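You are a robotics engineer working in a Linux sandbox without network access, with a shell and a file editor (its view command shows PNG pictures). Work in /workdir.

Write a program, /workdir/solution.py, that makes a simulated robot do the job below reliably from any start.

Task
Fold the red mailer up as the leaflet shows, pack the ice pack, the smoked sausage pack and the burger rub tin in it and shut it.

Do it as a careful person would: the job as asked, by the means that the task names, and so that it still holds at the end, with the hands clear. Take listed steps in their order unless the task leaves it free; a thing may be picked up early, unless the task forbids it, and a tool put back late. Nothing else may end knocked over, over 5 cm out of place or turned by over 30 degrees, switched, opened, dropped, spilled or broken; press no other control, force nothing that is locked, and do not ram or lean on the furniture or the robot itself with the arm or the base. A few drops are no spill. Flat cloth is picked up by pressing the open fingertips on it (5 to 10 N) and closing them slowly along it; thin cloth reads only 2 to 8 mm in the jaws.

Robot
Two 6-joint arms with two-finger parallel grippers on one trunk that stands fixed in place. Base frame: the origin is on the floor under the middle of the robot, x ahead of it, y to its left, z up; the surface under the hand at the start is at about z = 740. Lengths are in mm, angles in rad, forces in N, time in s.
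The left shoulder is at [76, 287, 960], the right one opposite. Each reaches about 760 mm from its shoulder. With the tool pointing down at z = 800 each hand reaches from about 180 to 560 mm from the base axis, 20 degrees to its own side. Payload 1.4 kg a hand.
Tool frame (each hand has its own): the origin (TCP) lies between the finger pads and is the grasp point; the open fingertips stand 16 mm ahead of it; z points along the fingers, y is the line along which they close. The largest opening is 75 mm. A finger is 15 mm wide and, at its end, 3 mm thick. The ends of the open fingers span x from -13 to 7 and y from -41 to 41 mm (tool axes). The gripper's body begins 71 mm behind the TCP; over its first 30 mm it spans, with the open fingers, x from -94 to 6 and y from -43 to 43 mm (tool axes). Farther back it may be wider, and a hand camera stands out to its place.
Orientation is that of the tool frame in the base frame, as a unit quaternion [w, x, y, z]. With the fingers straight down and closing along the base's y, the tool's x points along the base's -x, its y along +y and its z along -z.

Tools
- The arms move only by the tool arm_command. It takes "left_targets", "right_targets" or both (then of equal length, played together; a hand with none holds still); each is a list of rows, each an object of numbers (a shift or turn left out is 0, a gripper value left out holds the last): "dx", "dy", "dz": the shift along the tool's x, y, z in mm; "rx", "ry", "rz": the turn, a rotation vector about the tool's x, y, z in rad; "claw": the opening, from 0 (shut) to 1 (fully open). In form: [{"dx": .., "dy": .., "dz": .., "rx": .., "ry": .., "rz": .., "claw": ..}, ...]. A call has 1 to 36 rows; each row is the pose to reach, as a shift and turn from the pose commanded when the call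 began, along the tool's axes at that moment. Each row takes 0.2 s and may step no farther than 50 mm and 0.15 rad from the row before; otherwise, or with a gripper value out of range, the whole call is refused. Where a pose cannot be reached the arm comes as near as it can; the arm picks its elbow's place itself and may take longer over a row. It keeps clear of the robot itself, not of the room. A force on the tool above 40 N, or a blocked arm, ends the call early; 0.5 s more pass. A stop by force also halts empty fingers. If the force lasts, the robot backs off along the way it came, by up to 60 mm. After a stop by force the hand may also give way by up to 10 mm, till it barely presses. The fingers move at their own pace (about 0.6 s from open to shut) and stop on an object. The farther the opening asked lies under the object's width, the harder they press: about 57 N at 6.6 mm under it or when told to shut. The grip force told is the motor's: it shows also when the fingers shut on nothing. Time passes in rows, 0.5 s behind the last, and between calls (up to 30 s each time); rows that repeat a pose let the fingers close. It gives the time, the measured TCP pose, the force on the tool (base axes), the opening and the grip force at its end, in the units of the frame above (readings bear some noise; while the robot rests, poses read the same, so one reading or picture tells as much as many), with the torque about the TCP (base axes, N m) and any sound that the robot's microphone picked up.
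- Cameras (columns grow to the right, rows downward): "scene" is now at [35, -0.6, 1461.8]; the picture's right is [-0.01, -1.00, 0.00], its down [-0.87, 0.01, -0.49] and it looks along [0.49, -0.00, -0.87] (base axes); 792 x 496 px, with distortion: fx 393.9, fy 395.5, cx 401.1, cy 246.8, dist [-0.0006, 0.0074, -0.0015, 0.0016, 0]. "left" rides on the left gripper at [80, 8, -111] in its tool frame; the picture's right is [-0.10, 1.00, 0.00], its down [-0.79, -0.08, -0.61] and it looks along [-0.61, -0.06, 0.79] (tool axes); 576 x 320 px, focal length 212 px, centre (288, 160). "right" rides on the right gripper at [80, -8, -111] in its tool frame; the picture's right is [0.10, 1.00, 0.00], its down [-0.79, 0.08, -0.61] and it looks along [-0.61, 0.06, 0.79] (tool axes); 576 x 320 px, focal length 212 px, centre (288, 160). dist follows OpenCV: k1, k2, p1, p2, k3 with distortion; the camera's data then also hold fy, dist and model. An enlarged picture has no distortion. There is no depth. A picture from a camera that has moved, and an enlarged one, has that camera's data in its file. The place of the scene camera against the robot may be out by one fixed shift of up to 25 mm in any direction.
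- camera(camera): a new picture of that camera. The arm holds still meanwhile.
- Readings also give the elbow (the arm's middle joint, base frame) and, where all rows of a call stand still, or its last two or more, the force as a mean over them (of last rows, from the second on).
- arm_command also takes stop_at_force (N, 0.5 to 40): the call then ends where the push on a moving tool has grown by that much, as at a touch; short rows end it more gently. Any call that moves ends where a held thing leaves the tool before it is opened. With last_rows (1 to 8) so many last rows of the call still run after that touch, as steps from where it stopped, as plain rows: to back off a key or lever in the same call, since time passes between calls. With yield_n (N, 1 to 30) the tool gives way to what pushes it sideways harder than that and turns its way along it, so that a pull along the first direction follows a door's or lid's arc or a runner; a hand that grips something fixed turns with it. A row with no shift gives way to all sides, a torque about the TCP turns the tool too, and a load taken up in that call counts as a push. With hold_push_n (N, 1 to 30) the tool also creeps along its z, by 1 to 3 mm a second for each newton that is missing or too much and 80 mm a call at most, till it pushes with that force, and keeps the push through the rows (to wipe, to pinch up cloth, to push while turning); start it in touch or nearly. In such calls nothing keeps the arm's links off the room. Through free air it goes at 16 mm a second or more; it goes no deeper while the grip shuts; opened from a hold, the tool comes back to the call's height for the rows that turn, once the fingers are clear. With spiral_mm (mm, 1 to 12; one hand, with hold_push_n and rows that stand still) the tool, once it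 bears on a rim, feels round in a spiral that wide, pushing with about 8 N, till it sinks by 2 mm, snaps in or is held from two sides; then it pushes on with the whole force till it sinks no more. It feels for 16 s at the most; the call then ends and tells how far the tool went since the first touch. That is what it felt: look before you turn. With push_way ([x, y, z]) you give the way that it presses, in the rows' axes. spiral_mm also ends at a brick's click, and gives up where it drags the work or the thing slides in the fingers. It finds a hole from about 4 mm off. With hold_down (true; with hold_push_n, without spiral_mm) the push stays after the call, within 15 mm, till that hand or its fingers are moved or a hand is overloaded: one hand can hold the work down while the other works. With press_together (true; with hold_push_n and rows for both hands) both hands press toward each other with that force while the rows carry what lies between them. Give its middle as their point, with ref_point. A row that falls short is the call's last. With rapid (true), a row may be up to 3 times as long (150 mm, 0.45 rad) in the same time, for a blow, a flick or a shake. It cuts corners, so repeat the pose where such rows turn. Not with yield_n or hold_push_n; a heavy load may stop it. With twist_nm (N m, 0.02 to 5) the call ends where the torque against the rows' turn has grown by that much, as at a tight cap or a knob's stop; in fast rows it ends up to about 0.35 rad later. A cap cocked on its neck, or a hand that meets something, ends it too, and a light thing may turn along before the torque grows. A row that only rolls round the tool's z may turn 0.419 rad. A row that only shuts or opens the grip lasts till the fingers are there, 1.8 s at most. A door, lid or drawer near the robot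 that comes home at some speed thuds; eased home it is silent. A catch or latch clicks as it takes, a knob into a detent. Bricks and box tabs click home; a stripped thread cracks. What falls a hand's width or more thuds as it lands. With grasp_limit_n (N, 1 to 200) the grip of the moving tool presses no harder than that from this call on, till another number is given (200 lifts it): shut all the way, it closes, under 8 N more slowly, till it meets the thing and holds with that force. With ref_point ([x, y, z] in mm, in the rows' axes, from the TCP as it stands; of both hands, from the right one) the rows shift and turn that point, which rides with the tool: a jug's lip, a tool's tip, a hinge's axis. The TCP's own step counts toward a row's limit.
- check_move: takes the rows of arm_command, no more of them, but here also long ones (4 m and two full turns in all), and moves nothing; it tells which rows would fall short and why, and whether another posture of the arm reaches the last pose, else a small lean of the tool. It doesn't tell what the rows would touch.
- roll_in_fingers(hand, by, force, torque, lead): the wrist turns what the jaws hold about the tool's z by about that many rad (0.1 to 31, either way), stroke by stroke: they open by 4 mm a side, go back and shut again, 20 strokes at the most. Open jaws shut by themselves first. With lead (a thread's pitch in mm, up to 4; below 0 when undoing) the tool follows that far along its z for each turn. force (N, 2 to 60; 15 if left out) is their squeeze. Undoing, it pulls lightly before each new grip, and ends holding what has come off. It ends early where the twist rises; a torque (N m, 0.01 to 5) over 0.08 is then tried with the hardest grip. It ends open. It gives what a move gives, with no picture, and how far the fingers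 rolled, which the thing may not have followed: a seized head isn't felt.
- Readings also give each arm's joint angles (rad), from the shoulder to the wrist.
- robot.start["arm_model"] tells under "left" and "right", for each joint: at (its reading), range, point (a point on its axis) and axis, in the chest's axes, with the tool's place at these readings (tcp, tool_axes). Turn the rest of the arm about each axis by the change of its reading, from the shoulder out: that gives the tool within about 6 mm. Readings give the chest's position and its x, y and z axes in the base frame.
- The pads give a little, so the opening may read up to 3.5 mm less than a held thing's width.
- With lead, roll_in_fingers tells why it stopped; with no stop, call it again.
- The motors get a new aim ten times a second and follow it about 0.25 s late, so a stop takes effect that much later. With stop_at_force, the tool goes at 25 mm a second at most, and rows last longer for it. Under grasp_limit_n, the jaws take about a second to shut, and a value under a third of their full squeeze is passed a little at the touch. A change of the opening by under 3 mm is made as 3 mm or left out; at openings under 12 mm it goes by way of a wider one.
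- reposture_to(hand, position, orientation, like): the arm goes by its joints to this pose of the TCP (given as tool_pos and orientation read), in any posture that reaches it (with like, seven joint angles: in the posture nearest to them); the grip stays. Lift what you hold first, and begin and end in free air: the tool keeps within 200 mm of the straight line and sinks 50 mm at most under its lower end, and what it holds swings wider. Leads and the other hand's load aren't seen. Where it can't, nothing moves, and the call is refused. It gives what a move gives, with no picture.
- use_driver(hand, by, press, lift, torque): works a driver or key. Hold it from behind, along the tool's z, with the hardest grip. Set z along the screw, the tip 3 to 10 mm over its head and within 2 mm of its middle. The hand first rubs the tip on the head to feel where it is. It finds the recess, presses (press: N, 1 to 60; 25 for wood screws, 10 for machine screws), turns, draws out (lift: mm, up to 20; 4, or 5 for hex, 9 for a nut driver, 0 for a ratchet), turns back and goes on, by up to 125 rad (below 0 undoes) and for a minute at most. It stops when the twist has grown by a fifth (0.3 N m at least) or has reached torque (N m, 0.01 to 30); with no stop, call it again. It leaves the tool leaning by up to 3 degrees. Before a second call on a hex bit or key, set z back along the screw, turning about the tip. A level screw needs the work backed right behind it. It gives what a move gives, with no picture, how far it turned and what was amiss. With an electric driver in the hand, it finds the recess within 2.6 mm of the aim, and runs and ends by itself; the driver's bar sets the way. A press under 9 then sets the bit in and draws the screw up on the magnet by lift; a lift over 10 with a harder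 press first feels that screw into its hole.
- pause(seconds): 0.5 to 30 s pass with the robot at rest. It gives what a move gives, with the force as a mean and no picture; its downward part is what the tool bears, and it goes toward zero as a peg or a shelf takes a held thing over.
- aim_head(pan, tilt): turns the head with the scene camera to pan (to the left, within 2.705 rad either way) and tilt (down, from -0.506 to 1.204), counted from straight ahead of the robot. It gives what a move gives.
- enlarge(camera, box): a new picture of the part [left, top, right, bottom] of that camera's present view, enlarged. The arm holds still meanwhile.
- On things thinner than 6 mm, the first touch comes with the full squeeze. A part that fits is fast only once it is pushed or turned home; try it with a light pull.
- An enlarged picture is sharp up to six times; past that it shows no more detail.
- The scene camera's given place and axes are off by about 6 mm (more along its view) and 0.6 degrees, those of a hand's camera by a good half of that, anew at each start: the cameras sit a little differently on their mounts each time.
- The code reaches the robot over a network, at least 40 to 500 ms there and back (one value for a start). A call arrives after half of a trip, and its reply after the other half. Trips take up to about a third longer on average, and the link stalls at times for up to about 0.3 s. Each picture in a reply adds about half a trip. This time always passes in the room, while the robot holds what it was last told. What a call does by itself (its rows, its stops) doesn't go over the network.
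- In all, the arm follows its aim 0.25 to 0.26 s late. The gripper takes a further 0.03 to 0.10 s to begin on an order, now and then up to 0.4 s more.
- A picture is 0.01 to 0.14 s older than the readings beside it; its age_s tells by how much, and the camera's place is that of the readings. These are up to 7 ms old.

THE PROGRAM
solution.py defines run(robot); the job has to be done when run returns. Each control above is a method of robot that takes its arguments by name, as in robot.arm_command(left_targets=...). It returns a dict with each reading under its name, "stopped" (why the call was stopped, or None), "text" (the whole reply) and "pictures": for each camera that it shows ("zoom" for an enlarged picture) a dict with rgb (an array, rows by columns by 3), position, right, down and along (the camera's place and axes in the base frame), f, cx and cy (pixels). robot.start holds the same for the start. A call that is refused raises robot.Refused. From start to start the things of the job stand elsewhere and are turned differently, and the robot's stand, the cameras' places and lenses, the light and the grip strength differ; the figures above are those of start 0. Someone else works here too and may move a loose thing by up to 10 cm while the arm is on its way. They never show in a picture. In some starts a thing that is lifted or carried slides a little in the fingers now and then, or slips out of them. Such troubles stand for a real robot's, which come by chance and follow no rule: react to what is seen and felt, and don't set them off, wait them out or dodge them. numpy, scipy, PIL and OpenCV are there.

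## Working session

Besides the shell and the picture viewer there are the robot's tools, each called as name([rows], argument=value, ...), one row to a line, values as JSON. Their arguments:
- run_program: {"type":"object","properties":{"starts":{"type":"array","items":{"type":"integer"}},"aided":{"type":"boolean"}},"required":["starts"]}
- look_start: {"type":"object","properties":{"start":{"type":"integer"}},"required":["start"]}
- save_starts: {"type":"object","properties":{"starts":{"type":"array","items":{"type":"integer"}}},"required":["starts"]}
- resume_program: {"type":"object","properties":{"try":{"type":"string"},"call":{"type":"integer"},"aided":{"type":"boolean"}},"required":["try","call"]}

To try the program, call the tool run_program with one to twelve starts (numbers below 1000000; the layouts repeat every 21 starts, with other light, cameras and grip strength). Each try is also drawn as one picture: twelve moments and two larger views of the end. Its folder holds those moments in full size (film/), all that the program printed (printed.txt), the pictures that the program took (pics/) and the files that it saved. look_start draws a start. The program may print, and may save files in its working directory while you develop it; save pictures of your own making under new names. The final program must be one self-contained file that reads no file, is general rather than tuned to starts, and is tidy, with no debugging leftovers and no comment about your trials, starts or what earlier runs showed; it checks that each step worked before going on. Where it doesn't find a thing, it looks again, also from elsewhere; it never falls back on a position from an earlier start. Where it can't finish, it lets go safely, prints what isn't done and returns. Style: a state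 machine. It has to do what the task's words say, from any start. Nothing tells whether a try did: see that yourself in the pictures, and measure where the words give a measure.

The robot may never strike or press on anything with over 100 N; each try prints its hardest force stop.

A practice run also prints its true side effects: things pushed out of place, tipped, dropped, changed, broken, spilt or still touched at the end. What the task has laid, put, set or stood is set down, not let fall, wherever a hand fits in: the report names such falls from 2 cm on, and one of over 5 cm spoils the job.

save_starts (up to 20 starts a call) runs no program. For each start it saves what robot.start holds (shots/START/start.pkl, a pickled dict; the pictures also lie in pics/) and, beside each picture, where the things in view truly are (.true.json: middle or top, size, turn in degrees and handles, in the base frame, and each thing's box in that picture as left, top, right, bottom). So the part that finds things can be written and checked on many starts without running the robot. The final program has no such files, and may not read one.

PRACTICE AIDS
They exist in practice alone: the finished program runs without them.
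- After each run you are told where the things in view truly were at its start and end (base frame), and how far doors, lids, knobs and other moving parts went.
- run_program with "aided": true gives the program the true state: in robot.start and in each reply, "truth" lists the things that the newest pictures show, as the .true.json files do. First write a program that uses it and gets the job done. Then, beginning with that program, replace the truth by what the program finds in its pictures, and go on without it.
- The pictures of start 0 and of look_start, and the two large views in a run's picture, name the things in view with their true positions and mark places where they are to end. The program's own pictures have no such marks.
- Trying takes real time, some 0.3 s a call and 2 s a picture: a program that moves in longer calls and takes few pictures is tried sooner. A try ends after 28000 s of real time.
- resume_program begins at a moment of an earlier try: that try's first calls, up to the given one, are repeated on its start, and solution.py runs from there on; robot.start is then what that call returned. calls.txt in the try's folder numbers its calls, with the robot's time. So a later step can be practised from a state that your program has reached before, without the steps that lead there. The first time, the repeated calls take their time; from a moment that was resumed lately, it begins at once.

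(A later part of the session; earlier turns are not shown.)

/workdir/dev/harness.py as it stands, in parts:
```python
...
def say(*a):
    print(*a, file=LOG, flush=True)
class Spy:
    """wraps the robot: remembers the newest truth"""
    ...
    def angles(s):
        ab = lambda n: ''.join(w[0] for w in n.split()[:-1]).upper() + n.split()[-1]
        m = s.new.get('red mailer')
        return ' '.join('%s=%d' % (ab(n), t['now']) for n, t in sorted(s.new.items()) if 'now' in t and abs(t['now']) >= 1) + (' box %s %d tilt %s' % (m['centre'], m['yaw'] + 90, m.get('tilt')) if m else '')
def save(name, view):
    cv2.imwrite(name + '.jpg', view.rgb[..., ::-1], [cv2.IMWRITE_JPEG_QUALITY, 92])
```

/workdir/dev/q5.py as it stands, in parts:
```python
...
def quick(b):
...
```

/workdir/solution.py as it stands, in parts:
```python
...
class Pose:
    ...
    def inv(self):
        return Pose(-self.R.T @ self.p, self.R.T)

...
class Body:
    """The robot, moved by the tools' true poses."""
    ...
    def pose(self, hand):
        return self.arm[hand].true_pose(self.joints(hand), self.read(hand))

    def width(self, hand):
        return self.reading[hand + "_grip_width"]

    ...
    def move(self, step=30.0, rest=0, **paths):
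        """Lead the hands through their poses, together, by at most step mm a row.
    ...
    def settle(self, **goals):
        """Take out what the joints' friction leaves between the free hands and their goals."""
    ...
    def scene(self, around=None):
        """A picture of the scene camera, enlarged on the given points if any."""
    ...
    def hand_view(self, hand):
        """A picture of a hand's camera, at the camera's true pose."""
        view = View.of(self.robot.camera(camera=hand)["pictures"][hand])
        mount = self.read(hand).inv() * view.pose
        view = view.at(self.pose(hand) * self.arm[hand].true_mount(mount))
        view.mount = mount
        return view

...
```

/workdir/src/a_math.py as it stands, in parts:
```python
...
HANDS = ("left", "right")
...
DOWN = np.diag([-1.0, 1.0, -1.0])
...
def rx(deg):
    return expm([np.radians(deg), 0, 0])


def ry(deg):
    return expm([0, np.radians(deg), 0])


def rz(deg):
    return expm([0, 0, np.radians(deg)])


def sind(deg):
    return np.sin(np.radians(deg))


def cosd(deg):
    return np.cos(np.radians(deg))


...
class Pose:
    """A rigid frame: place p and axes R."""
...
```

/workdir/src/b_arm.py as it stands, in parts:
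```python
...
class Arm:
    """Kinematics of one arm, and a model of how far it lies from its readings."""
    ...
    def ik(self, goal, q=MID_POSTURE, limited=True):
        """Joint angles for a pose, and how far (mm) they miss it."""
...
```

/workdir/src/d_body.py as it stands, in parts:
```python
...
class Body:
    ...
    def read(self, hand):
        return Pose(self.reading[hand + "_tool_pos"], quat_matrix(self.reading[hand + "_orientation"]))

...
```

```bash
cd /workdir; cat dev/harness.py dev/e3.py dev/q5.py dev/e5.py dev/mk12.py tools/mont.py; ls runs/014_start5
```

```text
import json, pickle, time, traceback
np.set_printoptions(precision=1, suppress=True, linewidth=220)
LOG = open('log.txt', 'w')
def say(*a):
    print(*a, file=LOG, flush=True)
class Spy:
    """wraps the robot: remembers the newest truth"""
    def __init__(s, robot):
        s._r = robot; s.start = robot.start; s.Refused = robot.Refused; s.T = {}; s.n = 0; s.clock = 0; s.note(robot.start)
    def note(s, r):
        s.new = {t['name'].replace('red mailer ', ''): t for t in r.get('truth') or []}; s.T.update(s.new); s.clock = r.get('clock', s.clock)
    def __getattr__(s, name):
        f = getattr(s._r, name)
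        def g(**k):
            s.n += 1; r = f(**k); s.note(r)
            if r.get('stopped'): say('  STOP', s.n, r['stopped'])
            extra = [l for l in r['text'].split('\n') if 'sound' in l or 'heard' in l or 'short' in l or 'reach' in l]
            if extra: say('  TEXT', s.n, extra)
            return r
        return g
    def angles(s):
        ab = lambda n: ''.join(w[0] for w in n.split()[:-1]).upper() + n.split()[-1]
        m = s.new.get('red mailer')
        return ' '.join('%s=%d' % (ab(n), t['now']) for n, t in sorted(s.new.items()) if 'now' in t and abs(t['now']) >= 1) + (' box %s %d tilt %s' % (m['centre'], m['yaw'] + 90, m.get('tilt')) if m else '')
def save(name, view):
    cv2.imwrite(name + '.jpg', view.rgb[..., ::-1], [cv2.IMWRITE_JPEG_QUALITY, 92])
def park(h): return Pose([230,SIDE[h]*470,1000],rz(-SIDE[h]*20)@DOWN)
def tool(p,R,at=(0,0,16)): return Pose(np.asarray(p,float)-R@np.asarray(at,float),R)
def survey(b,n=8,seed=0):
    b.move(45,left=park('left'),right=park('right'))
    b.robot.aim_head(pan=0.,tilt=1.08)
    v=b.scene(); box,sc=search_blank(v)
    v=b.scene(box(EDGE_POINTS)); cam,cov,cnt=fit_blank(v,box); say('blank',box.p,box.yaw(),sc,cnt,cam.p-v.pose.p)
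    turn=logm(cam.R@v.pose.R.T)[2]; fix=Pose(v.pose.p*[1,1,0],rz(-np.degrees(turn)))*Pose(-cam.p*[1,1,0],np.eye(3))
    box,cam=fix*box,fix*cam
    b.head_shift=cam.p-v.pose.p; b.head_turn=v.pose.R.T@cam.R; b.whole.pose=cam
    rng=np.random.default_rng(seed)
    for h in HANDS:
        s=SIDE[h]; arm=b.arm[h]; views=[]
        for k in range(n):
            while 1:
                p=box([rng.uniform(-90,120),s*rng.uniform(-40,190),rng.uniform(60,130)])
                R=ry(rng.uniform(-35,20))@rx(rng.uniform(-35,35))@rz(-s*rng.uniform(-30,130))@DOWN
                q,e=arm.ik(Pose(p,R))
                if e<1 and (q>arm.limits[:,0]+.2).all() and (q<arm.limits[:,1]-.2).all() and q[2]>.5 and arm.chain(q)[2][:,1].max()<420+(s<0)*500: break
            b.move(45,rest=1,**{h:Pose(p,R)}); v=b.hand_view(h); cam,cov,cnt=fit_blank(v,box)
            say(h,cnt,cam.minus(v.pose)*[1,1,1,57,57,57])
            views.append(v)
            if cnt>50:
                arm.sightings.append((b.joints(h),b.read(h),v.mount,cam,cov)); b.recalibrate(h)
        tips=find_fingertips(views,v.mount); say('tips',tips-v.at(v.mount).project(FINGERTIPS),'model',v.at(arm.true_mount(v.mount)).project(FINGERTIPS)-v.at(v.mount).project(FINGERTIPS))
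        arm.tip_sightings.append((View(None,v.f,v.centre,None),v.mount,FINGERTIPS,tips)); b.recalibrate(h)
        say(h,np.degrees(arm.terms[:16]),arm.terms[16:19],np.degrees(arm.terms[19:22]),arm.terms[22:])
        b.move(45,**{h:[Pose(b.goal[h].p*[1,1,0]+[0,0,930],b.goal[h].R),park(h)]})
    return box
# left [-0.3, 0.1, -0.2, -2.0, 2.5, -3.9, -0.5, 0.5, -0.1, -0.1, -0.2, -0.1, -0.0, 0.0, 0.4, 0.0] [-3.8 -1.6  2.8] [-13.2 -27.4  -0.4]
# right [0.3, -0.4, -0.2, 0.2, -0.3, 1.1, -0.5, -0.3, -0.2, -0.1, -0.3, 0.0, 0.1, 0.1, 0.3, 0.0] [-0.5 -2.  -4.9] [ -0.1 -18.7   0.3]
TERMS= {'left': [-0.004944710325600663, 0.0013354244937907123, -0.0035924055048428467, -0.034152160706707416, 0.043776773903639814, -0.06891342452223286, -0.008410361228032412, 0.008565185769505013, -0.0018032147244104195, -0.002016507831631225, -0.0031853036660047956, -0.0008910631927814824, -0.0004642606729233183, 0.000813457089283208, 0.007115414088340078, 0.0008567255662497194, -3.824737737984915, -1.621651492702388, 2.7562370046629456, -0.004239879512495696, 0.0007721957130777348, 0.001407690026186913, -13.159603545132077, -27.352508808833434, -0.4193694775926925], 'right': [0.004642578703025929, -0.006544058288380369, -0.0034330029609161467, 0.003787015612229629, -0.005815177350659481, 0.019868826257664885, -0.008452409883480248, -0.005606656657671978, -0.0032768726798993665, -0.0010632070600134214, -0.005617740050651782, 0.0001282951896016349, 0.0008952575241339476, 0.0011298086311252466, 0.0059209064707325156, 0.0004419173350105645, -0.546148016676362, -2.042253763590171, -4.943865494464792, -0.00025550338044547354, -0.00691394437034583, 0.0006802474276025343, -0.11112333953484915, -18.702994945993346, 0.27908832748629553]}

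def quick(b):
    b.move(45,left=park('left'),right=park('right'))
    b.robot.aim_head(pan=0.,tilt=1.08)
    v=b.scene(); box,sc=search_blank(v)
    v=b.scene(box(EDGE_POINTS)); cam,cov,cnt=fit_blank(v,box)
    turn=logm(cam.R@v.pose.R.T)[2]; fix=Pose(v.pose.p*[1,1,0],rz(-np.degrees(turn)))*Pose(-cam.p*[1,1,0],np.eye(3))
    box,cam=fix*box,fix*cam
    b.head_shift=cam.p-v.pose.p; b.head_turn=v.pose.R.T@cam.R; b.whole.pose=cam
    for h in HANDS:
        b.arm[h].terms=np.array(TERMS[h]); b.goal[h]=b.arm[h].true_pose(b.posture[h],b.command[h])
    return box

def run(robot):
    robot=Spy(robot); b=Body(robot); S=[]
    send=b.send
    def send2(rows,o):
        r=send(rows,o)
        for h in rows: S.append((h,b.arm[h].ik(b.command[h],b.posture[h],False)[0],b.arm[h].ik(b.read(h),b.joints(h),False)[0],b.arm[h].jacobian(b.joints(h))[1],b.reading[h+'_wrist_force'],b.reading[h+'_torque']))
        pickle.dump(S,open('S.pkl','wb')); return r
    b.send=send2
    box=quick(b)
    def T(p,R,at=(0,0,16)): return box*tool(p,R,at)
    def rep(tag,h='left',at=(0,0,16),pic=None):
        v=b.scene(box([[-150,-260,0],[-150,260,0],[200,260,0],[200,-260,0]])) if pic is None else b.hand_view(pic)
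        save('%03d_%s'%(robot.n,tag),v)
        say(robot.n,'t',robot.clock,tag,'tip',box.inv()(b.pose(h)(at)),'goal',box.inv()(b.goal[h](at)),'F',b.reading[h+'_wrist_force'],'|',robot.angles())
    Rh=rx(25)@rz(90)@DOWN
    b.move(40,right=[(T([15,-85,80],Rh,(6,0,16)),1),T([15,-85,12],Rh,(6,0,16))])
    b.move(10,rest=2,right=T([15,-85,-25],Rh,(6,0,16))); say('hold',box.inv()(b.pose('right')([6,0,16])),b.reading['right_wrist_force'])
    at=(0,3,16); v=60
    R=rx(-15)@rz(-90)@DOWN; at=(6,3,16)
    P=lambda a,r: T([-66.5-r*cosd(a),v,r*sind(a)-(3 if a==0 else 0)],R,at)
    b.move(40,left=[(T([-150,v,80],R,at),0),T([-146,v,10],R,at)])
    b.move(5,left=[P(0,80),P(0,45)]); rep('push',at=at,pic='left')
    b.move(5,left=[P(a,48) for a in (10,20,30)]); rep('a30',at=at,pic='left')
    b.move(5,left=[P(a,52) for a in (45,60)]); rep('a60',at=at,pic='left')
    b.move(10,left=P(50,95)); rep('rel',at=at,pic='left')
    robot.pause(seconds=5); rep('wait',at=at,pic='left')
    for goal in (90,110,130,150):
        a0=robot.T['front wall']['now']
        if a0<5: return
        b.move(15,left=[P(a0,100),T([-66.5-68*cosd(a0)-14,v,min(48,68*sind(a0)-8)],R,at)])
        path=[P(a,52) for a in range(int(a0),60,10)]+[P(a,52) for a in range(70,goal+1,10)]
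        b.move(6,left=path); rep('a%d'%goal,at=at,pic='left')
        b.move(15,left=[P(goal-25,60),P(max(40,goal-60),100)]); rep('rel',at=at,pic='left')
        robot.pause(seconds=10); rep('wait',at=at,pic='left')
    robot.pause(seconds=30); rep('wait',at=at,pic='left')
import sys,pickle
src=''.join(open(f).read() for f in ['src/a_math.py','src/b_arm.py','src/c_view.py']); exec(src)
D=pickle.load(open(f'runs/009_start{sys.argv[1]}/cal.pkl','rb')); out={}
for h in HANDS:
    a=Arm(h,D['start']); a.sightings=[(q,Pose(*r),Pose(*m),Pose(*c),cov) for q,r,m,c,cov in D['S'][h]]
    a.tip_sightings=[(View(None,(212.3,212.3),(288,160),None),a.sightings[-1][2],FINGERTIPS,D['tips'][h])]; a.calibrate(); out[h]=a.terms.tolist()
    print('#',h,np.round(np.degrees(a.terms[:16]),1).tolist(),np.round(a.terms[16:19],1),np.round(a.terms[22:],1))
print('TERMS=',out)
print('''
def quick(b):
    b.move(45,left=park('left'),right=park('right'))
    b.robot.aim_head(pan=0.,tilt=1.08)
    v=b.scene(); box,sc=search_blank(v)
    v=b.scene(box(EDGE_POINTS)); cam,cov,cnt=fit_blank(v,box)
    turn=logm(cam.R@v.pose.R.T)[2]; fix=Pose(v.pose.p*[1,1,0],rz(-np.degrees(turn)))*Pose(-cam.p*[1,1,0],np.eye(3))
    box,cam=fix*box,fix*cam
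    b.head_shift=cam.p-v.pose.p; b.head_turn=v.pose.R.T@cam.R; b.whole.pose=cam
    for h in HANDS:
        b.arm[h].terms=np.array(TERMS[h]); b.goal[h]=b.arm[h].true_pose(b.posture[h],b.command[h])
    return box
''')
import sys,cv2,numpy as np,glob
# mont.py cols width files...
c,w=int(sys.argv[1]),int(sys.argv[2]); F=sys.argv[3:]; I=[]
for f in F:
    im=cv2.imread(f); s=w/im.shape[1]; im=cv2.resize(im,None,fx=s,fy=s,interpolation=cv2.INTER_AREA if s<1 else cv2.INTER_CUBIC); cv2.putText(im,f.split('/')[-1][:-4],(4,14),0,.5,(0,255,255)); I.append(im)
h=max(i.shape[0] for i in I); W=np.zeros((h*((len(I)+c-1)//c),w*c,3),'u1')
for j,im in enumerate(I): W[(j//c)*h:(j//c)*h+im.shape[0],(j%c)*w:(j%c)*w+im.shape[1]]=im[:,:w]
cv2.imwrite('/tmp/a.png',W)
009_push.jpg
011_a30.jpg
013_a60.jpg
015_rel.jpg
017_wait.jpg
S.pkl
calls.txt
film
film.png
log.txt
pics
printed.txt
solution.py
```

```bash
cd /workdir; cat runs/014_start5/log.txt; python3 tools/mont.py 2 576 runs/014_start5/009_push.jpg runs/014_start5/011_a30.jpg runs/014_start5/013_a60.jpg runs/014_start5/015_rel.jpg; ls start0/pics runs/002_start0/pics | head -40
```

```text
hold [ 14.1 -85.7   1.3] [-6.2, -5.2, 12.4]
9 t 17.5 push tip [-135.5   59.4    0.1] goal [-111.5   60.    -3. ] F [-5.5, 0.1, 5.0] |  box [393.0, 22.0, 741.0] 9 tilt 0
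11 t 20.3 a30 tip [-112.9   60.3   21.3] goal [-108.1   60.    24. ] F [0.0, 0.0, 0.4] | Fwall=1 box [396.0, 23.0, 741.0] 9 tilt 0
13 t 23.0 a60 tip [-95.6  60.5  42.4] goal [-92.5  60.   45. ] F [0.4, -1.8, -2.2] | Fwall=1 box [396.0, 23.0, 741.0] 9 tilt 0
15 t 25.5 rel tip [-128.1   59.1   72.7] goal [-127.6   60.    72.8] F [-1.9, 3.9, -1.3] | Fwall=1 box [396.0, 23.0, 741.0] 9 tilt 0
17 t 31.9 wait tip [-128.1   59.1   72.7] goal [-127.6   60.    72.8] F [-1.9, 3.9, -1.3] | Fwall=1 box [396.0, 23.0, 741.0] 9 tilt 0
runs/002_start0/pics:
000_left.json
000_left.png
000_right.json
000_right.png
000_scene.json
000_scene.png
002_scene.json
002_scene.png
003_zoom.json
003_zoom.png
005_scene.json
005_scene.png
006_zoom.json
006_zoom.png

start0/pics:
000_left.json
000_left.png
000_right.json
000_right.png
000_scene.json
000_scene.png
```

View /tmp/a.png

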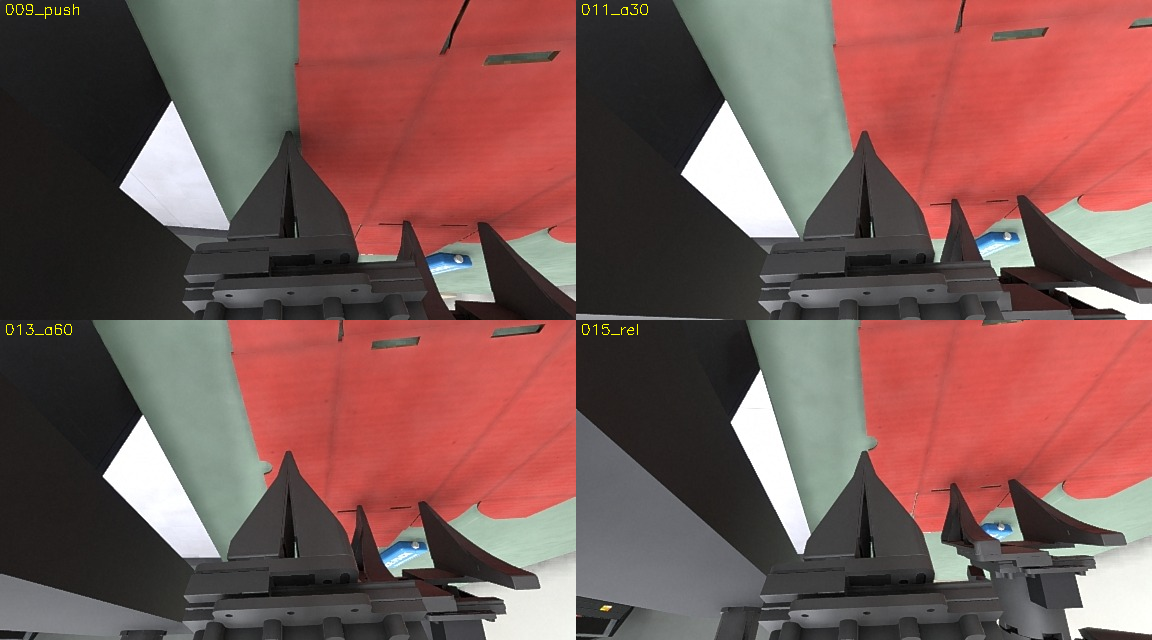

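View /workdir/runs/014_start5/film.png

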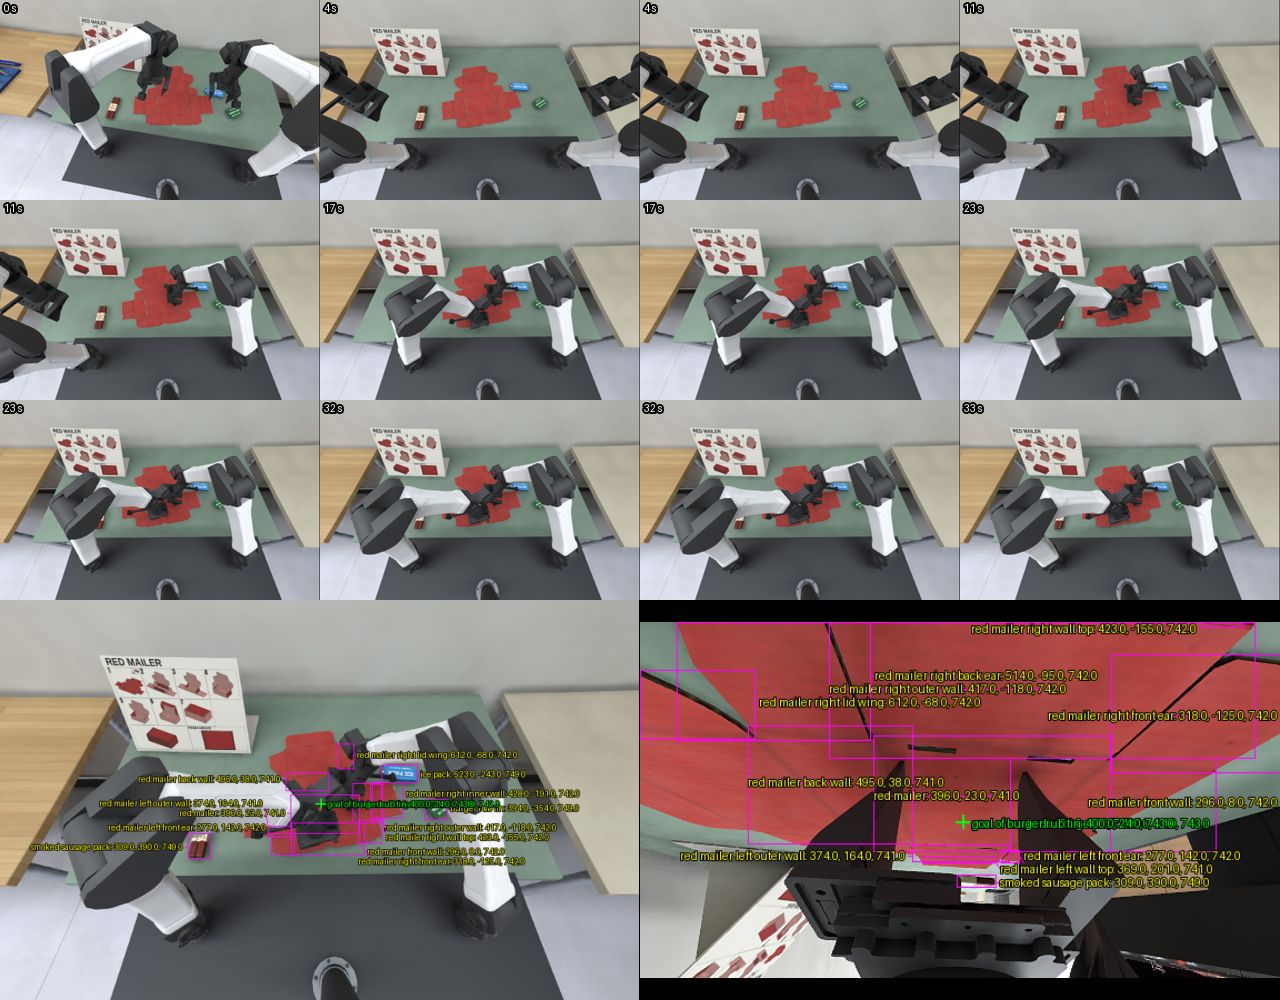

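```bash
cd /workdir; cat > dev/off.py <<'E'
import sys,pickle,glob,json
exec(''.join(open(f).read() for f in sorted(glob.glob('/workdir/src/[a-c]_*.py'))))
np.set_printoptions(precision=1, suppress=True, linewidth=220)
START=pickle.load(open('/workdir/shots/5/start.pkl','rb'))
ARM={h:Arm(h,START) for h in HANDS}
def tool(p,R,at=(0,0,16)): return Pose(np.asarray(p,float)-R@np.asarray(at,float),R)
E
cat > /tmp/t.py <<'E'
exec(open('/workdir/dev/off.py').read())
print(np.degrees(ARM['left'].limits)); print(ARM['left'].points, ARM['left'].axes, ARM['left'].tool0.p)
box=Pose([392,21,740],rz(9))
for h,s in (('left',1),('right',-1)):
  for v in (80,40,0):
    for roll in (-90,90):
      out=[]
      for a in (-70,-60,-45,-30,0,20,30,40,50,60):
        R=ry(a)@rz(roll)@DOWN
        q,e=ARM[h].ik(box*tool([-63,s*v,3],R,(0,37.5*(-1 if roll>0 else 1),16)))
        out.append(int(e))
      print(h,s*v,roll,out)
E
python3 /tmp/t.py
```

```text
[[-148.  173.]
 [ -88.  118.]
 [   2.  175.]
 [ -88.   88.]
 [   2.  178.]
 [-118.  118.]]
[[  60.1  300.   919.1]
 [  77.2  289.6  960. ]
 [ 141.9  250.3 1212.9]
 [ 356.4  120.1 1238.2]
 [ 389.9   99.8 1164.1]
 [ 356.1  120.4 1128.9]] [[ 0.   0.  -1. ]
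 [ 0.5  0.9  0. ]
 [ 0.5  0.9  0. ]
 [ 0.5  0.9  0. ]
 [ 0.9 -0.5 -0. ]
 [ 0.  -0.   1. ]] [311.8 120.8 998. ]
left 80 -90 [0, 0, 0, 0, 0, 0, 0, 0, 27, 184]
left 80 90 [115, 130, 127, 113, 69, 34, 14, 0, 0, 55]
left 40 -90 [0, 0, 0, 0, 0, 0, 0, 0, 84, 217]
left 40 90 [129, 143, 140, 127, 87, 51, 31, 10, 0, 83]
left 0 -90 [0, 0, 0, 0, 0, 0, 0, 14, 103, 156]
left 0 90 [140, 152, 150, 139, 101, 66, 46, 25, 18, 151]
right -80 -90 [164, 23, 14, 16, 0, 0, 0, 0, 97, 196]
right -80 90 [0, 0, 0, 0, 0, 0, 0, 32, 207, 202]
right -40 -90 [56, 18, 37, 39, 18, 0, 0, 3, 173, 186]
right -40 90 [0, 0, 0, 0, 0, 0, 0, 109, 146, 194]
right 0 -90 [7, 37, 57, 59, 37, 11, 0, 24, 163, 179]
right 0 90 [0, 0, 0, 0, 0, 0, 0, 88, 144, 183]
```

```bash
cd /workdir; cat > dev/e6.py <<'E'

def run(robot):
    robot=Spy(robot); b=Body(robot)
    box=quick(b)
    def T(p,R,at=(0,0,16)): return box*tool(p,R,at)
    def rep(tag,h='left',at=(0,0,16),pic=None):
        v=b.scene(box([[-150,-260,0],[-150,260,0],[200,260,0],[200,-260,0]])) if pic is None else b.hand_view(pic)
        save('%03d_%s'%(robot.n,tag),v)
        say(robot.n,'t',robot.clock,tag,'tip',box.inv()(b.pose(h)(at)),'goal',box.inv()(b.goal[h](at)),'F',b.reading[h+'_wrist_force'],b.reading[h+'_torque'],'w',b.width(h),b.reading[h+'_grasp_force'],'|',robot.angles())
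    R0=rz(-90)@DOWN; v=70
    at=(0,37.5,16)
    b.move(40,left=[(T([-63,v,80],R0,at),1),T([-63,v,12],R0,at)])
    b.settle(left=T([-63,v,12],R0,at))
    b.move(8,rest=1,left=T([-63,v,-15],R0,at)); rep('down',at=at,pic='left')
    b.move(8,rest=3,left=(b.goal['left'],62/75),grasp_limit_n=8); rep('pinch',at=at,pic='left')
    w=b.width('left'); at=(0,w/2,16); u=-63-(75-w)/2
    for a in (10,25,45):
        b.move(5,left=T([u,v,-15],ry(a)@R0,at)); rep('a%d'%a,at=at,pic='left')
    b.move(8,rest=2,left=(T([u,v,0],ry(45)@R0,at),1))
    b.move(15,left=T([u,v,70],ry(20)@R0,at)); rep('rel',at=at,pic='left')
    robot.pause(seconds=10); rep('wait',at=at,pic='left')
E
cat > tools/mk.sh <<'E'
#!/bin/bash
cd /workdir; cat src/[a-d]_*.py dev/harness.py dev/e3.py "$@" > solution.py; python3 -m py_compile solution.py
E
chmod +x tools/mk.sh; tools/mk.sh dev/q5.py dev/e6.py
```

```text
(no output)
```

run_program(starts=[5], aided=true)

```text
start 5: the program ran to its end; ended at 38 s after 21 calls; force stops 0; side effects: none; picture: runs/015_start5/film.png
truly, at the start (base frame, mm): red mailer middle [392.0, 21.0, 741.0], turned -81.0 degrees; ice pack middle [523.0, -243.0, 749.0], turned 84.0 degrees; red mailer inside top [396.0, 22.0, 743.0], turned -81.0 degrees; smoked sausage pack middle [309.0, 390.0, 749.0], turned 0.0 degrees; burger rub tin middle [394.0, -354.0, 749.0], turned -58.0 degrees; red mailer right front ear middle [317.0, -128.0, 741.0], turned to -0.0 degrees (shut 90.0, open 0.0); red mailer right wall top middle [422.0, -156.0, 741.0], turned to 0.0 degrees (shut 90.0, open 0.0); red mailer right inner wall middle [428.0, -192.0, 741.0], turned to 0.0 degrees (shut 90.0, open 0.0); red mailer right outer wall middle [416.0, -119.0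, 741.0], turned to 0.0 degrees (shut 90.0, open 0.0); red mailer left front ear middle [272.0, 138.0, 741.0], turned to -0.0 degrees (shut 90.0, open 0.0); red mailer left outer wall middle [369.0, 162.0, 741.0], turned to 0.0 degrees (shut 90.0, open 0.0); red mailer left wall top middle [363.0, 199.0, 741.0], turned to 0.0 degrees (shut 90.0, open 0.0); red mailer right back ear middle [513.0, -96.0, 741.0], turned to 0.0 degrees (shut 90.0, open 0.0); red mailer front wall middle [293.0, 5.0, 741.0], turned to 0.0 degrees (shut 90.0, open 0.0); red mailer left inner wall middle [357.0, 235.0, 741.0], turned to 0.0 degrees (shut 90.0, open 0.0); red mailer left back ear middle [468.0, 171.0, 741.0], turned to 0.0 degrees (shut 90.0, open 0.0)
truly, at the end (base frame, mm): red mailer middle [391.0, 23.0, 742.0], turned -81.0 degrees; ice pack middle [523.0, -243.0, 749.0], turned 84.0 degrees; red mailer inside top [395.0, 24.0, 743.0], turned -81.0 degrees; smoked sausage pack middle [309.0, 390.0, 749.0], turned 0.0 degrees; burger rub tin middle [394.0, -354.0, 749.0], turned -58.0 degrees; red mailer left front ear middle [271.0, 140.0, 742.0], turned to 0.0 degrees (shut 90.0, open 0.0); red mailer front wall middle [292.0, 7.0, 742.0], turned to 0.0 degrees (shut 90.0, open 0.0); red mailer left outer wall middle [368.0, 164.0, 742.0], turned to 0.0 degrees (shut 90.0, open 0.0); red mailer left wall top middle [362.0, 200.0, 742.0], turned to -0.0 degrees (shut 90.0, open 0.0); red mailer left inner wall middle [356.0, 237.0, 742.0], turned to -0.0 degrees (shut 90.0, open 0.0); red mailer left back ear middle [467.0, 172.0, 742.0], turned to 0.0 degrees (shut 90.0, open 0.0); red mailer back wall middle [490.0, 39.0, 742.0], turned to -0.0 degrees (shut 90.0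, open 0.0); red mailer right front ear middle [315.0, -126.0, 742.0], turned to 0.0 degrees (shut 90.0, open 0.0); red mailer right outer wall middle [414.0, -118.0, 742.0], turned to 0.0 degrees (shut 90.0, open 0.0); red mailer right wall top middle [420.0, -155.0, 742.0], turned to 0.0 degrees (shut 90.0, open 0.0); red mailer right back ear middle [511.0, -94.0, 742.0], turned to 0.0 degrees (shut 90.0, open 0.0)
truly, parts that move: red mailer right front ear turns from 90 (shut) to 0 (open) degrees: -0 at the start, -0 to -0 on the way, 0 at the end; red mailer right wall top turns from 90 (shut) to 0 (open) degrees: 0 at the start, 0 to 0 on the way, 0 at the end; red mailer right inner wall turns from 90 (shut) to 0 (open) degrees: 0 at the start, 0 to 0 on the way, 0 at the end; red mailer right outer wall turns from 90 (shut) to 0 (open) degrees: 0 at the start, 0 to 0 on the way, 0 at the end; red mailer left front ear turns from 90 (shut) to 0 (open) degrees: -0 at the start, -0 to -0 on the way, 0 at the end; red mailer left outer wall turns from 90 (shut) to 0 (open) degrees: 0 at the start, 0 to 0 on the way, 0 at the end; red mailer left wall top turns from 90 (shut) to 0 (open) degrees: 0 at the start, 0 to 0 on the way, -0 at the end; red mailer right back ear turns from 90 (shut) to 0 (open) degrees: 0 at the start, 0 to 0 on the way, 0 at the end
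```

```bash
cd /workdir; cat runs/015_start5/log.txt; python3 tools/mont.py 3 576 runs/015_start5/0*.jpg
```

```text
8 t 11.6 down tip [-63.1  70.7   1.8] goal [-63.  70. -15.] F [-3.7, 2.9, 9.2] [-0.01, -0.36, -0.01] w 74.9 0.1 |  box [392.0, 21.0, 742.0] 9 tilt 0
10 t 14.5 pinch tip [-62.1  70.4   1.5] goal [-63.  70. -15.] F [-1.8, -0.5, 9.5] [0.07, -0.27, 0.0] w 65.0 7.6 |  box [393.0, 21.0, 742.0] 9 tilt 0
12 t 16.7 a10 tip [-65.4  70.4   1.5] goal [-68.  70. -15.] F [-5.6, 2.5, 10.7] [0.06, -0.4, 0.05] w 61.1 0.3 |  box [393.0, 21.0, 742.0] 9 tilt 0
14 t 19.3 a25 tip [-66.3  70.5   1.8] goal [-68.  70. -15.] F [-1.2, 1.0, 7.2] [0.05, -0.29, -0.03] w 61.1 0.2 |  box [393.0, 21.0, 742.0] 9 tilt 0
16 t 22.1 a45 tip [-67.8  69.7   1.5] goal [-68.  70. -15.] F [1.1, 0.2, 4.2] [0.02, -0.15, -0.11] w 61.1 0.0 |  box [393.0, 21.0, 742.0] 9 tilt 0
19 t 26.2 rel tip [-67.3  70.3  67.6] goal [-68.  70.  70.] F [4.8, -3.5, -1.3] [0.0, 0.06, -0.03] w 75.0 0.1 |  box [391.0, 23.0, 742.0] 9 tilt 0
21 t 37.5 wait tip [-67.3  70.3  67.6] goal [-68.  70.  70.] F [4.8, -3.5, -1.3] [0.0, 0.06, -0.03] w 75.0 0.1 |  box [391.0, 23.0, 742.0] 9 tilt 0
```

View /tmp/a.png

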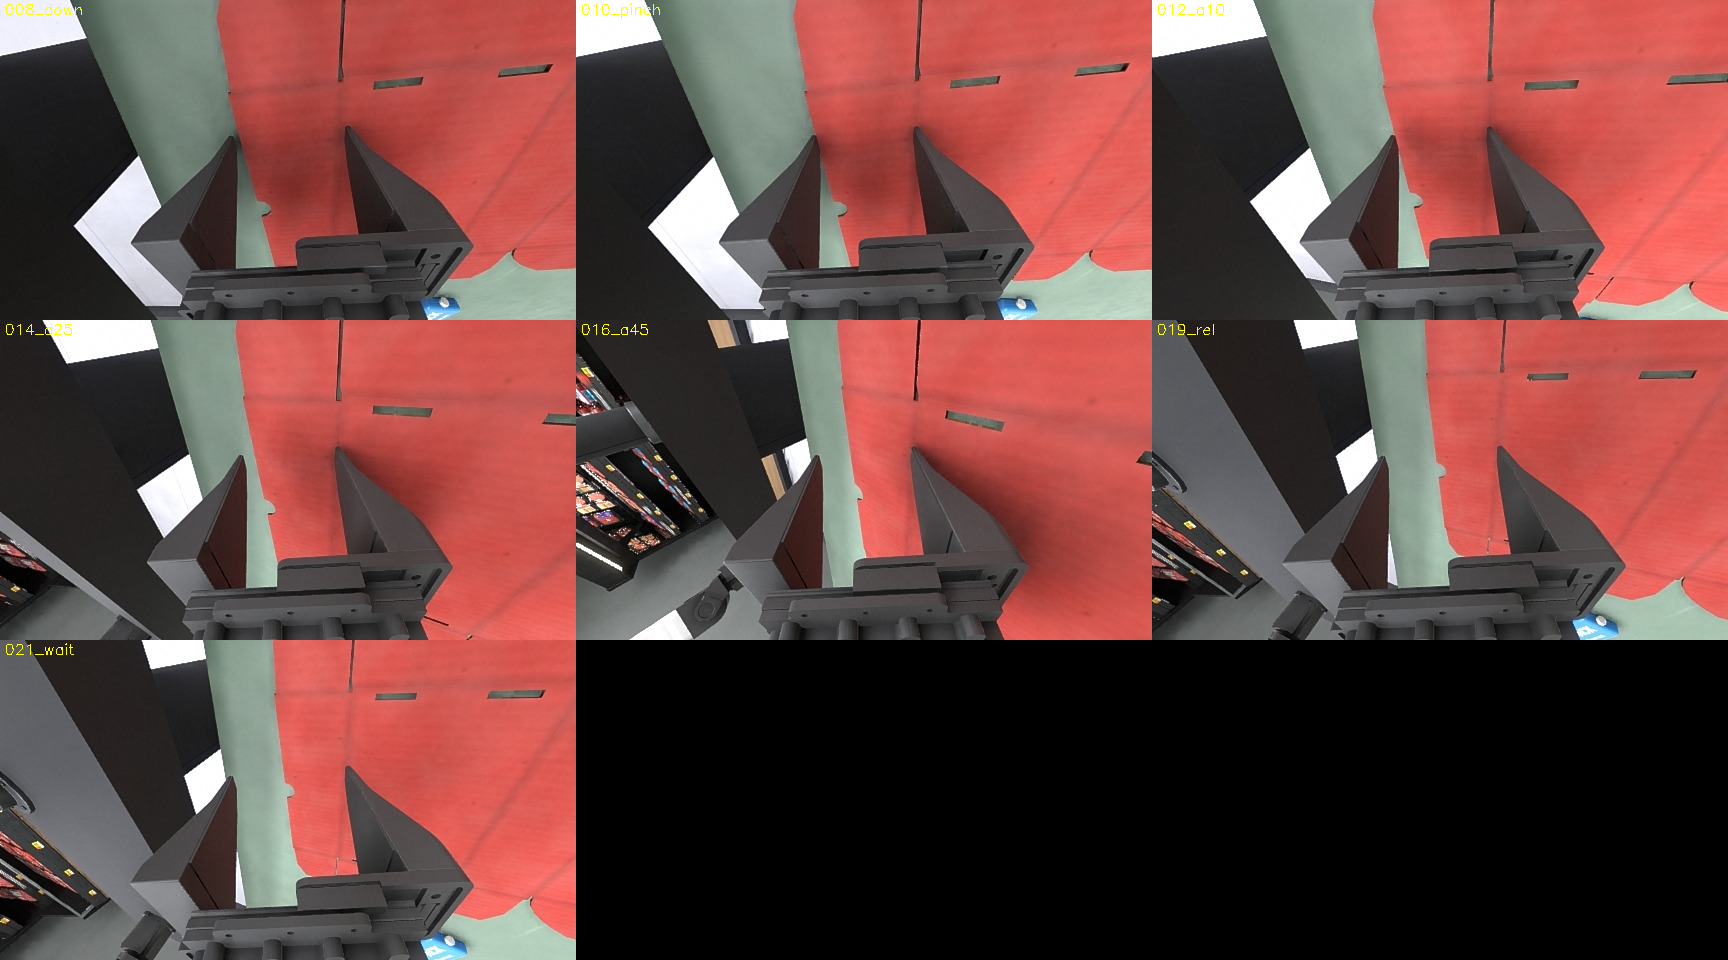

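```bash
cd /workdir; cat > dev/e7.py <<'E'

def run(robot):
    robot=Spy(robot); b=Body(robot)
    box=quick(b)
    def T(p,R,at=(0,0,16)): return box*tool(p,R,at)
    def rep(tag,h='left',at=(0,0,16),pic='left'):
        v=b.scene(box([[-150,-260,0],[-150,260,0],[200,260,0],[200,-260,0]])) if pic is None else b.hand_view(pic)
        save('%03d_%s'%(robot.n,tag),v)
        say(robot.n,'t',robot.clock,tag,'tip',box.inv()(b.pose(h)(at)),'goal',box.inv()(b.goal[h](at)),'F',b.reading[h+'_wrist_force'],'w',b.width(h),'|',robot.angles())
    Rh=rx(25)@rz(90)@DOWN
    b.move(40,right=[(T([-70,-50,80],Rh,(6,0,16)),1),T([-70,-50,12],Rh,(6,0,16))])
    b.move(10,rest=2,right=T([-70,-50,-25],Rh,(6,0,16))); say('hold',box.inv()(b.pose('right')([6,0,16])),b.reading['right_wrist_force'])
    # left hand, closing along v, outer finger's pad against the ear's edge
    at=(0,37.5,16)
    R=rx(-25)@DOWN
    P=lambda a,r,u=-95,z=0: T([u,105+r*cosd(a),r*sind(a)+z],R,at)
    b.move(40,left=[(P(0,72,z=80),1),P(0,72,z=10)])
    b.move(5,left=[P(0,72,z=-8),P(0,48,z=-8)]); rep('push',at=at)
    b.move(4,left=[P(a,50) for a in (10,20)]); rep('a20',at=at)
    b.move(4,left=[P(a,52) for a in (30,45)]); rep('a45',at=at)
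    b.move(4,left=[P(a,52) for a in (60,75)]); rep('a75',at=at)
    b.move(10,left=[P(60,90)]); rep('rel',at=at)
    robot.pause(seconds=10); rep('wait',at=at)
    # side wall
    b.move(40,left=P(0,150,z=100),right=T([-70,-50,40],Rh,(6,0,16)))
    b.move(40,right=T([0,-50,12],Rh,(6,0,16)))
    b.move(10,rest=2,right=T([0,-50,-25],Rh,(6,0,16)))
    P=lambda a,r,u=0,z=0: T([u,108+r*cosd(a),r*sind(a)+z],R,at)
    b.move(40,left=[P(0,152,z=80),P(0,152,z=10)])
    b.move(5,left=[P(0,152,z=-8),P(0,128,z=-8)]); rep('push',at=at)
    b.move(6,left=[P(a,130) for a in (5,10,20)]); rep('a20',at=at)
    b.move(8,left=[P(a,130) for a in (30,45)]); rep('a45',at=at)
    b.move(8,left=[P(a,130) for a in (55,65)]); rep('a65',at=at)
    b.move(10,left=[P(55,180)]); rep('rel',at=at)
    robot.pause(seconds=10); rep('wait',at=at)
E
tools/mk.sh dev/q5.py dev/e7.py
```

```text
(no output)
```

run_program(starts=[5], aided=true)

```text
start 5: the program ran to its end; ended at 73 s after 35 calls; force stops 0; side effects: order box is still touched; picture: runs/016_start5/film.png
truly, at the start (base frame, mm): red mailer middle [392.0, 21.0, 741.0], turned -81.0 degrees; ice pack middle [523.0, -243.0, 749.0], turned 84.0 degrees; red mailer inside top [396.0, 22.0, 743.0], turned -81.0 degrees; smoked sausage pack middle [309.0, 390.0, 749.0], turned 0.0 degrees; burger rub tin middle [394.0, -354.0, 749.0], turned -58.0 degrees; red mailer right front ear middle [317.0, -128.0, 741.0], turned to -0.0 degrees (shut 90.0, open 0.0); red mailer right wall top middle [422.0, -156.0, 741.0], turned to 0.0 degrees (shut 90.0, open 0.0); red mailer right inner wall middle [428.0, -192.0, 741.0], turned to 0.0 degrees (shut 90.0, open 0.0); red mailer right outer wall middle [416.0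, -119.0, 741.0], turned to 0.0 degrees (shut 90.0, open 0.0); red mailer left front ear middle [272.0, 138.0, 741.0], turned to -0.0 degrees (shut 90.0, open 0.0); red mailer left outer wall middle [369.0, 162.0, 741.0], turned to 0.0 degrees (shut 90.0, open 0.0); red mailer left wall top middle [363.0, 199.0, 741.0], turned to 0.0 degrees (shut 90.0, open 0.0); red mailer right back ear middle [513.0, -96.0, 741.0], turned to 0.0 degrees (shut 90.0, open 0.0); red mailer front wall middle [293.0, 5.0, 741.0], turned to 0.0 degrees (shut 90.0, open 0.0); red mailer left inner wall middle [357.0, 235.0, 741.0], turned to 0.0 degrees (shut 90.0, open 0.0); red mailer left back ear middle [468.0, 171.0, 741.0], turned to 0.0 degrees (shut 90.0, open 0.0)
truly, at the end (base frame, mm): red mailer middle [395.0, 23.0, 741.0], turned -81.0 degrees; ice pack middle [523.0, -243.0, 749.0], turned 84.0 degrees; red mailer inside top [398.0, 24.0, 743.0], turned -81.0 degrees; smoked sausage pack middle [309.0, 390.0, 749.0], turned 0.0 degrees; burger rub tin middle [394.0, -354.0, 749.0], turned -58.0 degrees; red mailer right outer wall middle [417.0, -118.0, 741.0], turned to 0.0 degrees (shut 90.0, open 0.0); red mailer front wall middle [296.0, 7.0, 742.0], turned to 0.0 degrees (shut 90.0, open 0.0); red mailer back wall middle [494.0, 39.0, 741.0], turned to 0.0 degrees (shut 90.0, open 0.0); red mailer right wall top middle [423.0, -154.0, 741.0], turned to -0.0 degrees (shut 90.0, open 0.0); red mailer right front ear middle [318.0, -126.0, 742.0], turned to 0.0 degrees (shut 90.0, open 0.0); red mailer right back ear middle [514.0, -94.0, 742.0], turned to 0.0 degrees (shut 90.0, open 0.0); red mailer right inner wall middle [429.0, -191.0, 742.0], turned to 0.0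 degrees (shut 90.0, open 0.0); red mailer left wall top middle [366.0, 201.0, 742.0], turned to -0.0 degrees (shut 90.0, open 0.0); red mailer left inner wall middle [360.0, 237.0, 742.0], turned to -0.0 degrees (shut 90.0, open 0.0); red mailer left outer wall middle [372.0, 164.0, 742.0], turned to 0.0 degrees (shut 90.0, open 0.0); red mailer left front ear middle [275.0, 141.0, 742.0], turned to 0.0 degrees (shut 90.0, open 0.0)
truly, parts that move: red mailer right front ear turns from 90 (shut) to 0 (open) degrees: -0 at the start, -0 to -0 on the way, 0 at the end; red mailer right wall top turns from 90 (shut) to 0 (open) degrees: 0 at the start, 0 to 0 on the way, -0 at the end; red mailer right inner wall turns from 90 (shut) to 0 (open) degrees: 0 at the start, 0 to 0 on the way, 0 at the end; red mailer right outer wall turns from 90 (shut) to 0 (open) degrees: 0 at the start, 0 to 0 on the way, 0 at the end; red mailer left front ear turns from 90 (shut) to 0 (open) degrees: -0 at the start, -0 to -0 on the way, 0 at the end; red mailer left outer wall turns from 90 (shut) to 0 (open) degrees: 0 at the start, 0 to 0 on the way, 0 at the end; red mailer left wall top turns from 90 (shut) to 0 (open) degrees: 0 at the start, 0 to 0 on the way, -0 at the end; red mailer right back ear turns from 90 (shut) to 0 (open) degrees: 0 at the start, 0 to 0 on the way, 0 at the end
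```

```bash
cd /workdir; d=$(ls -d runs/* | tail -1); cat $d/log.txt; python3 tools/mont.py 4 440 $d/0*.jpg
```

```text
hold [-70.6 -50.5   2. ] [-6.7, -6.6, 18.4]
9 t 16.6 push tip [-95.  175.    0.5] goal [-95. 153.  -8.] F [-0.6, 9.9, 20.2] w 75.0 |  box [393.0, 22.0, 741.0] 9 tilt 0
11 t 19.6 a20 tip [-95.1 155.5  13.8] goal [-95.  152.   17.1] F [0.1, -0.7, -1.3] w 75.0 |  box [393.0, 22.0, 741.0] 9 tilt 0
13 t 22.3 a45 tip [-96.2 144.3  34.3] goal [-95.  141.8  36.8] F [0.2, 0.4, -0.8] w 75.0 |  box [393.0, 22.0, 741.0] 9 tilt 0
15 t 25.3 a75 tip [-95.9 119.   48.9] goal [-95.  118.5  50.2] F [-0.3, 0.6, -1.3] w 75.0 |  box [393.0, 22.0, 741.0] 9 tilt 0
17 t 27.7 rel tip [-94.5 149.4  76.8] goal [-95.  150.   77.9] F [1.6, -1.6, 0.0] w 75.0 |  box [393.0, 22.0, 741.0] 9 tilt 0
19 t 39.1 wait tip [-94.5 149.4  76.8] goal [-95.  150.   77.9] F [1.6, -1.6, 0.0] w 75.0 |  box [394.0, 22.0, 741.0] 9 tilt 0
25 t 49.1 push tip [  0.5 261.    0.8] goal [  0. 236.  -8.] F [-1.9, 9.0, 11.1] w 75.0 |  box [394.0, 23.0, 741.0] 9 tilt 0
27 t 52.5 a20 tip [ -0.8 234.9  41.4] goal [  0.  230.2  44.5] F [0.3, 1.2, -0.5] w 75.0 |  box [394.0, 23.0, 741.0] 9 tilt 0
29 t 55.5 a45 tip [ -1.9 204.   88.5] goal [  0.  199.9  91.9] F [0.8, 0.2, -0.3] w 75.0 |  box [394.0, 23.0, 741.0] 9 tilt 0
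31 t 58.1 a65 tip [ -0.8 163.7 116. ] goal [  0.  162.9 117.8] F [0.6, 0.2, -0.8] w 75.0 |  box [394.0, 23.0, 741.0] 9 tilt 0
33 t 60.7 rel tip [ -1.7 211.4 145.5] goal [  0.  211.2 147.4] F [-0.9, -1.8, -0.5] w 75.0 |  box [394.0, 23.0, 741.0] 9 tilt 0
35 t 72.1 wait tip [ -1.7 211.4 145.5] goal [  0.  211.2 147.4] F [-0.9, -1.8, -0.5] w 75.0 |  box [395.0, 23.0, 741.0] 9 tilt 0
```

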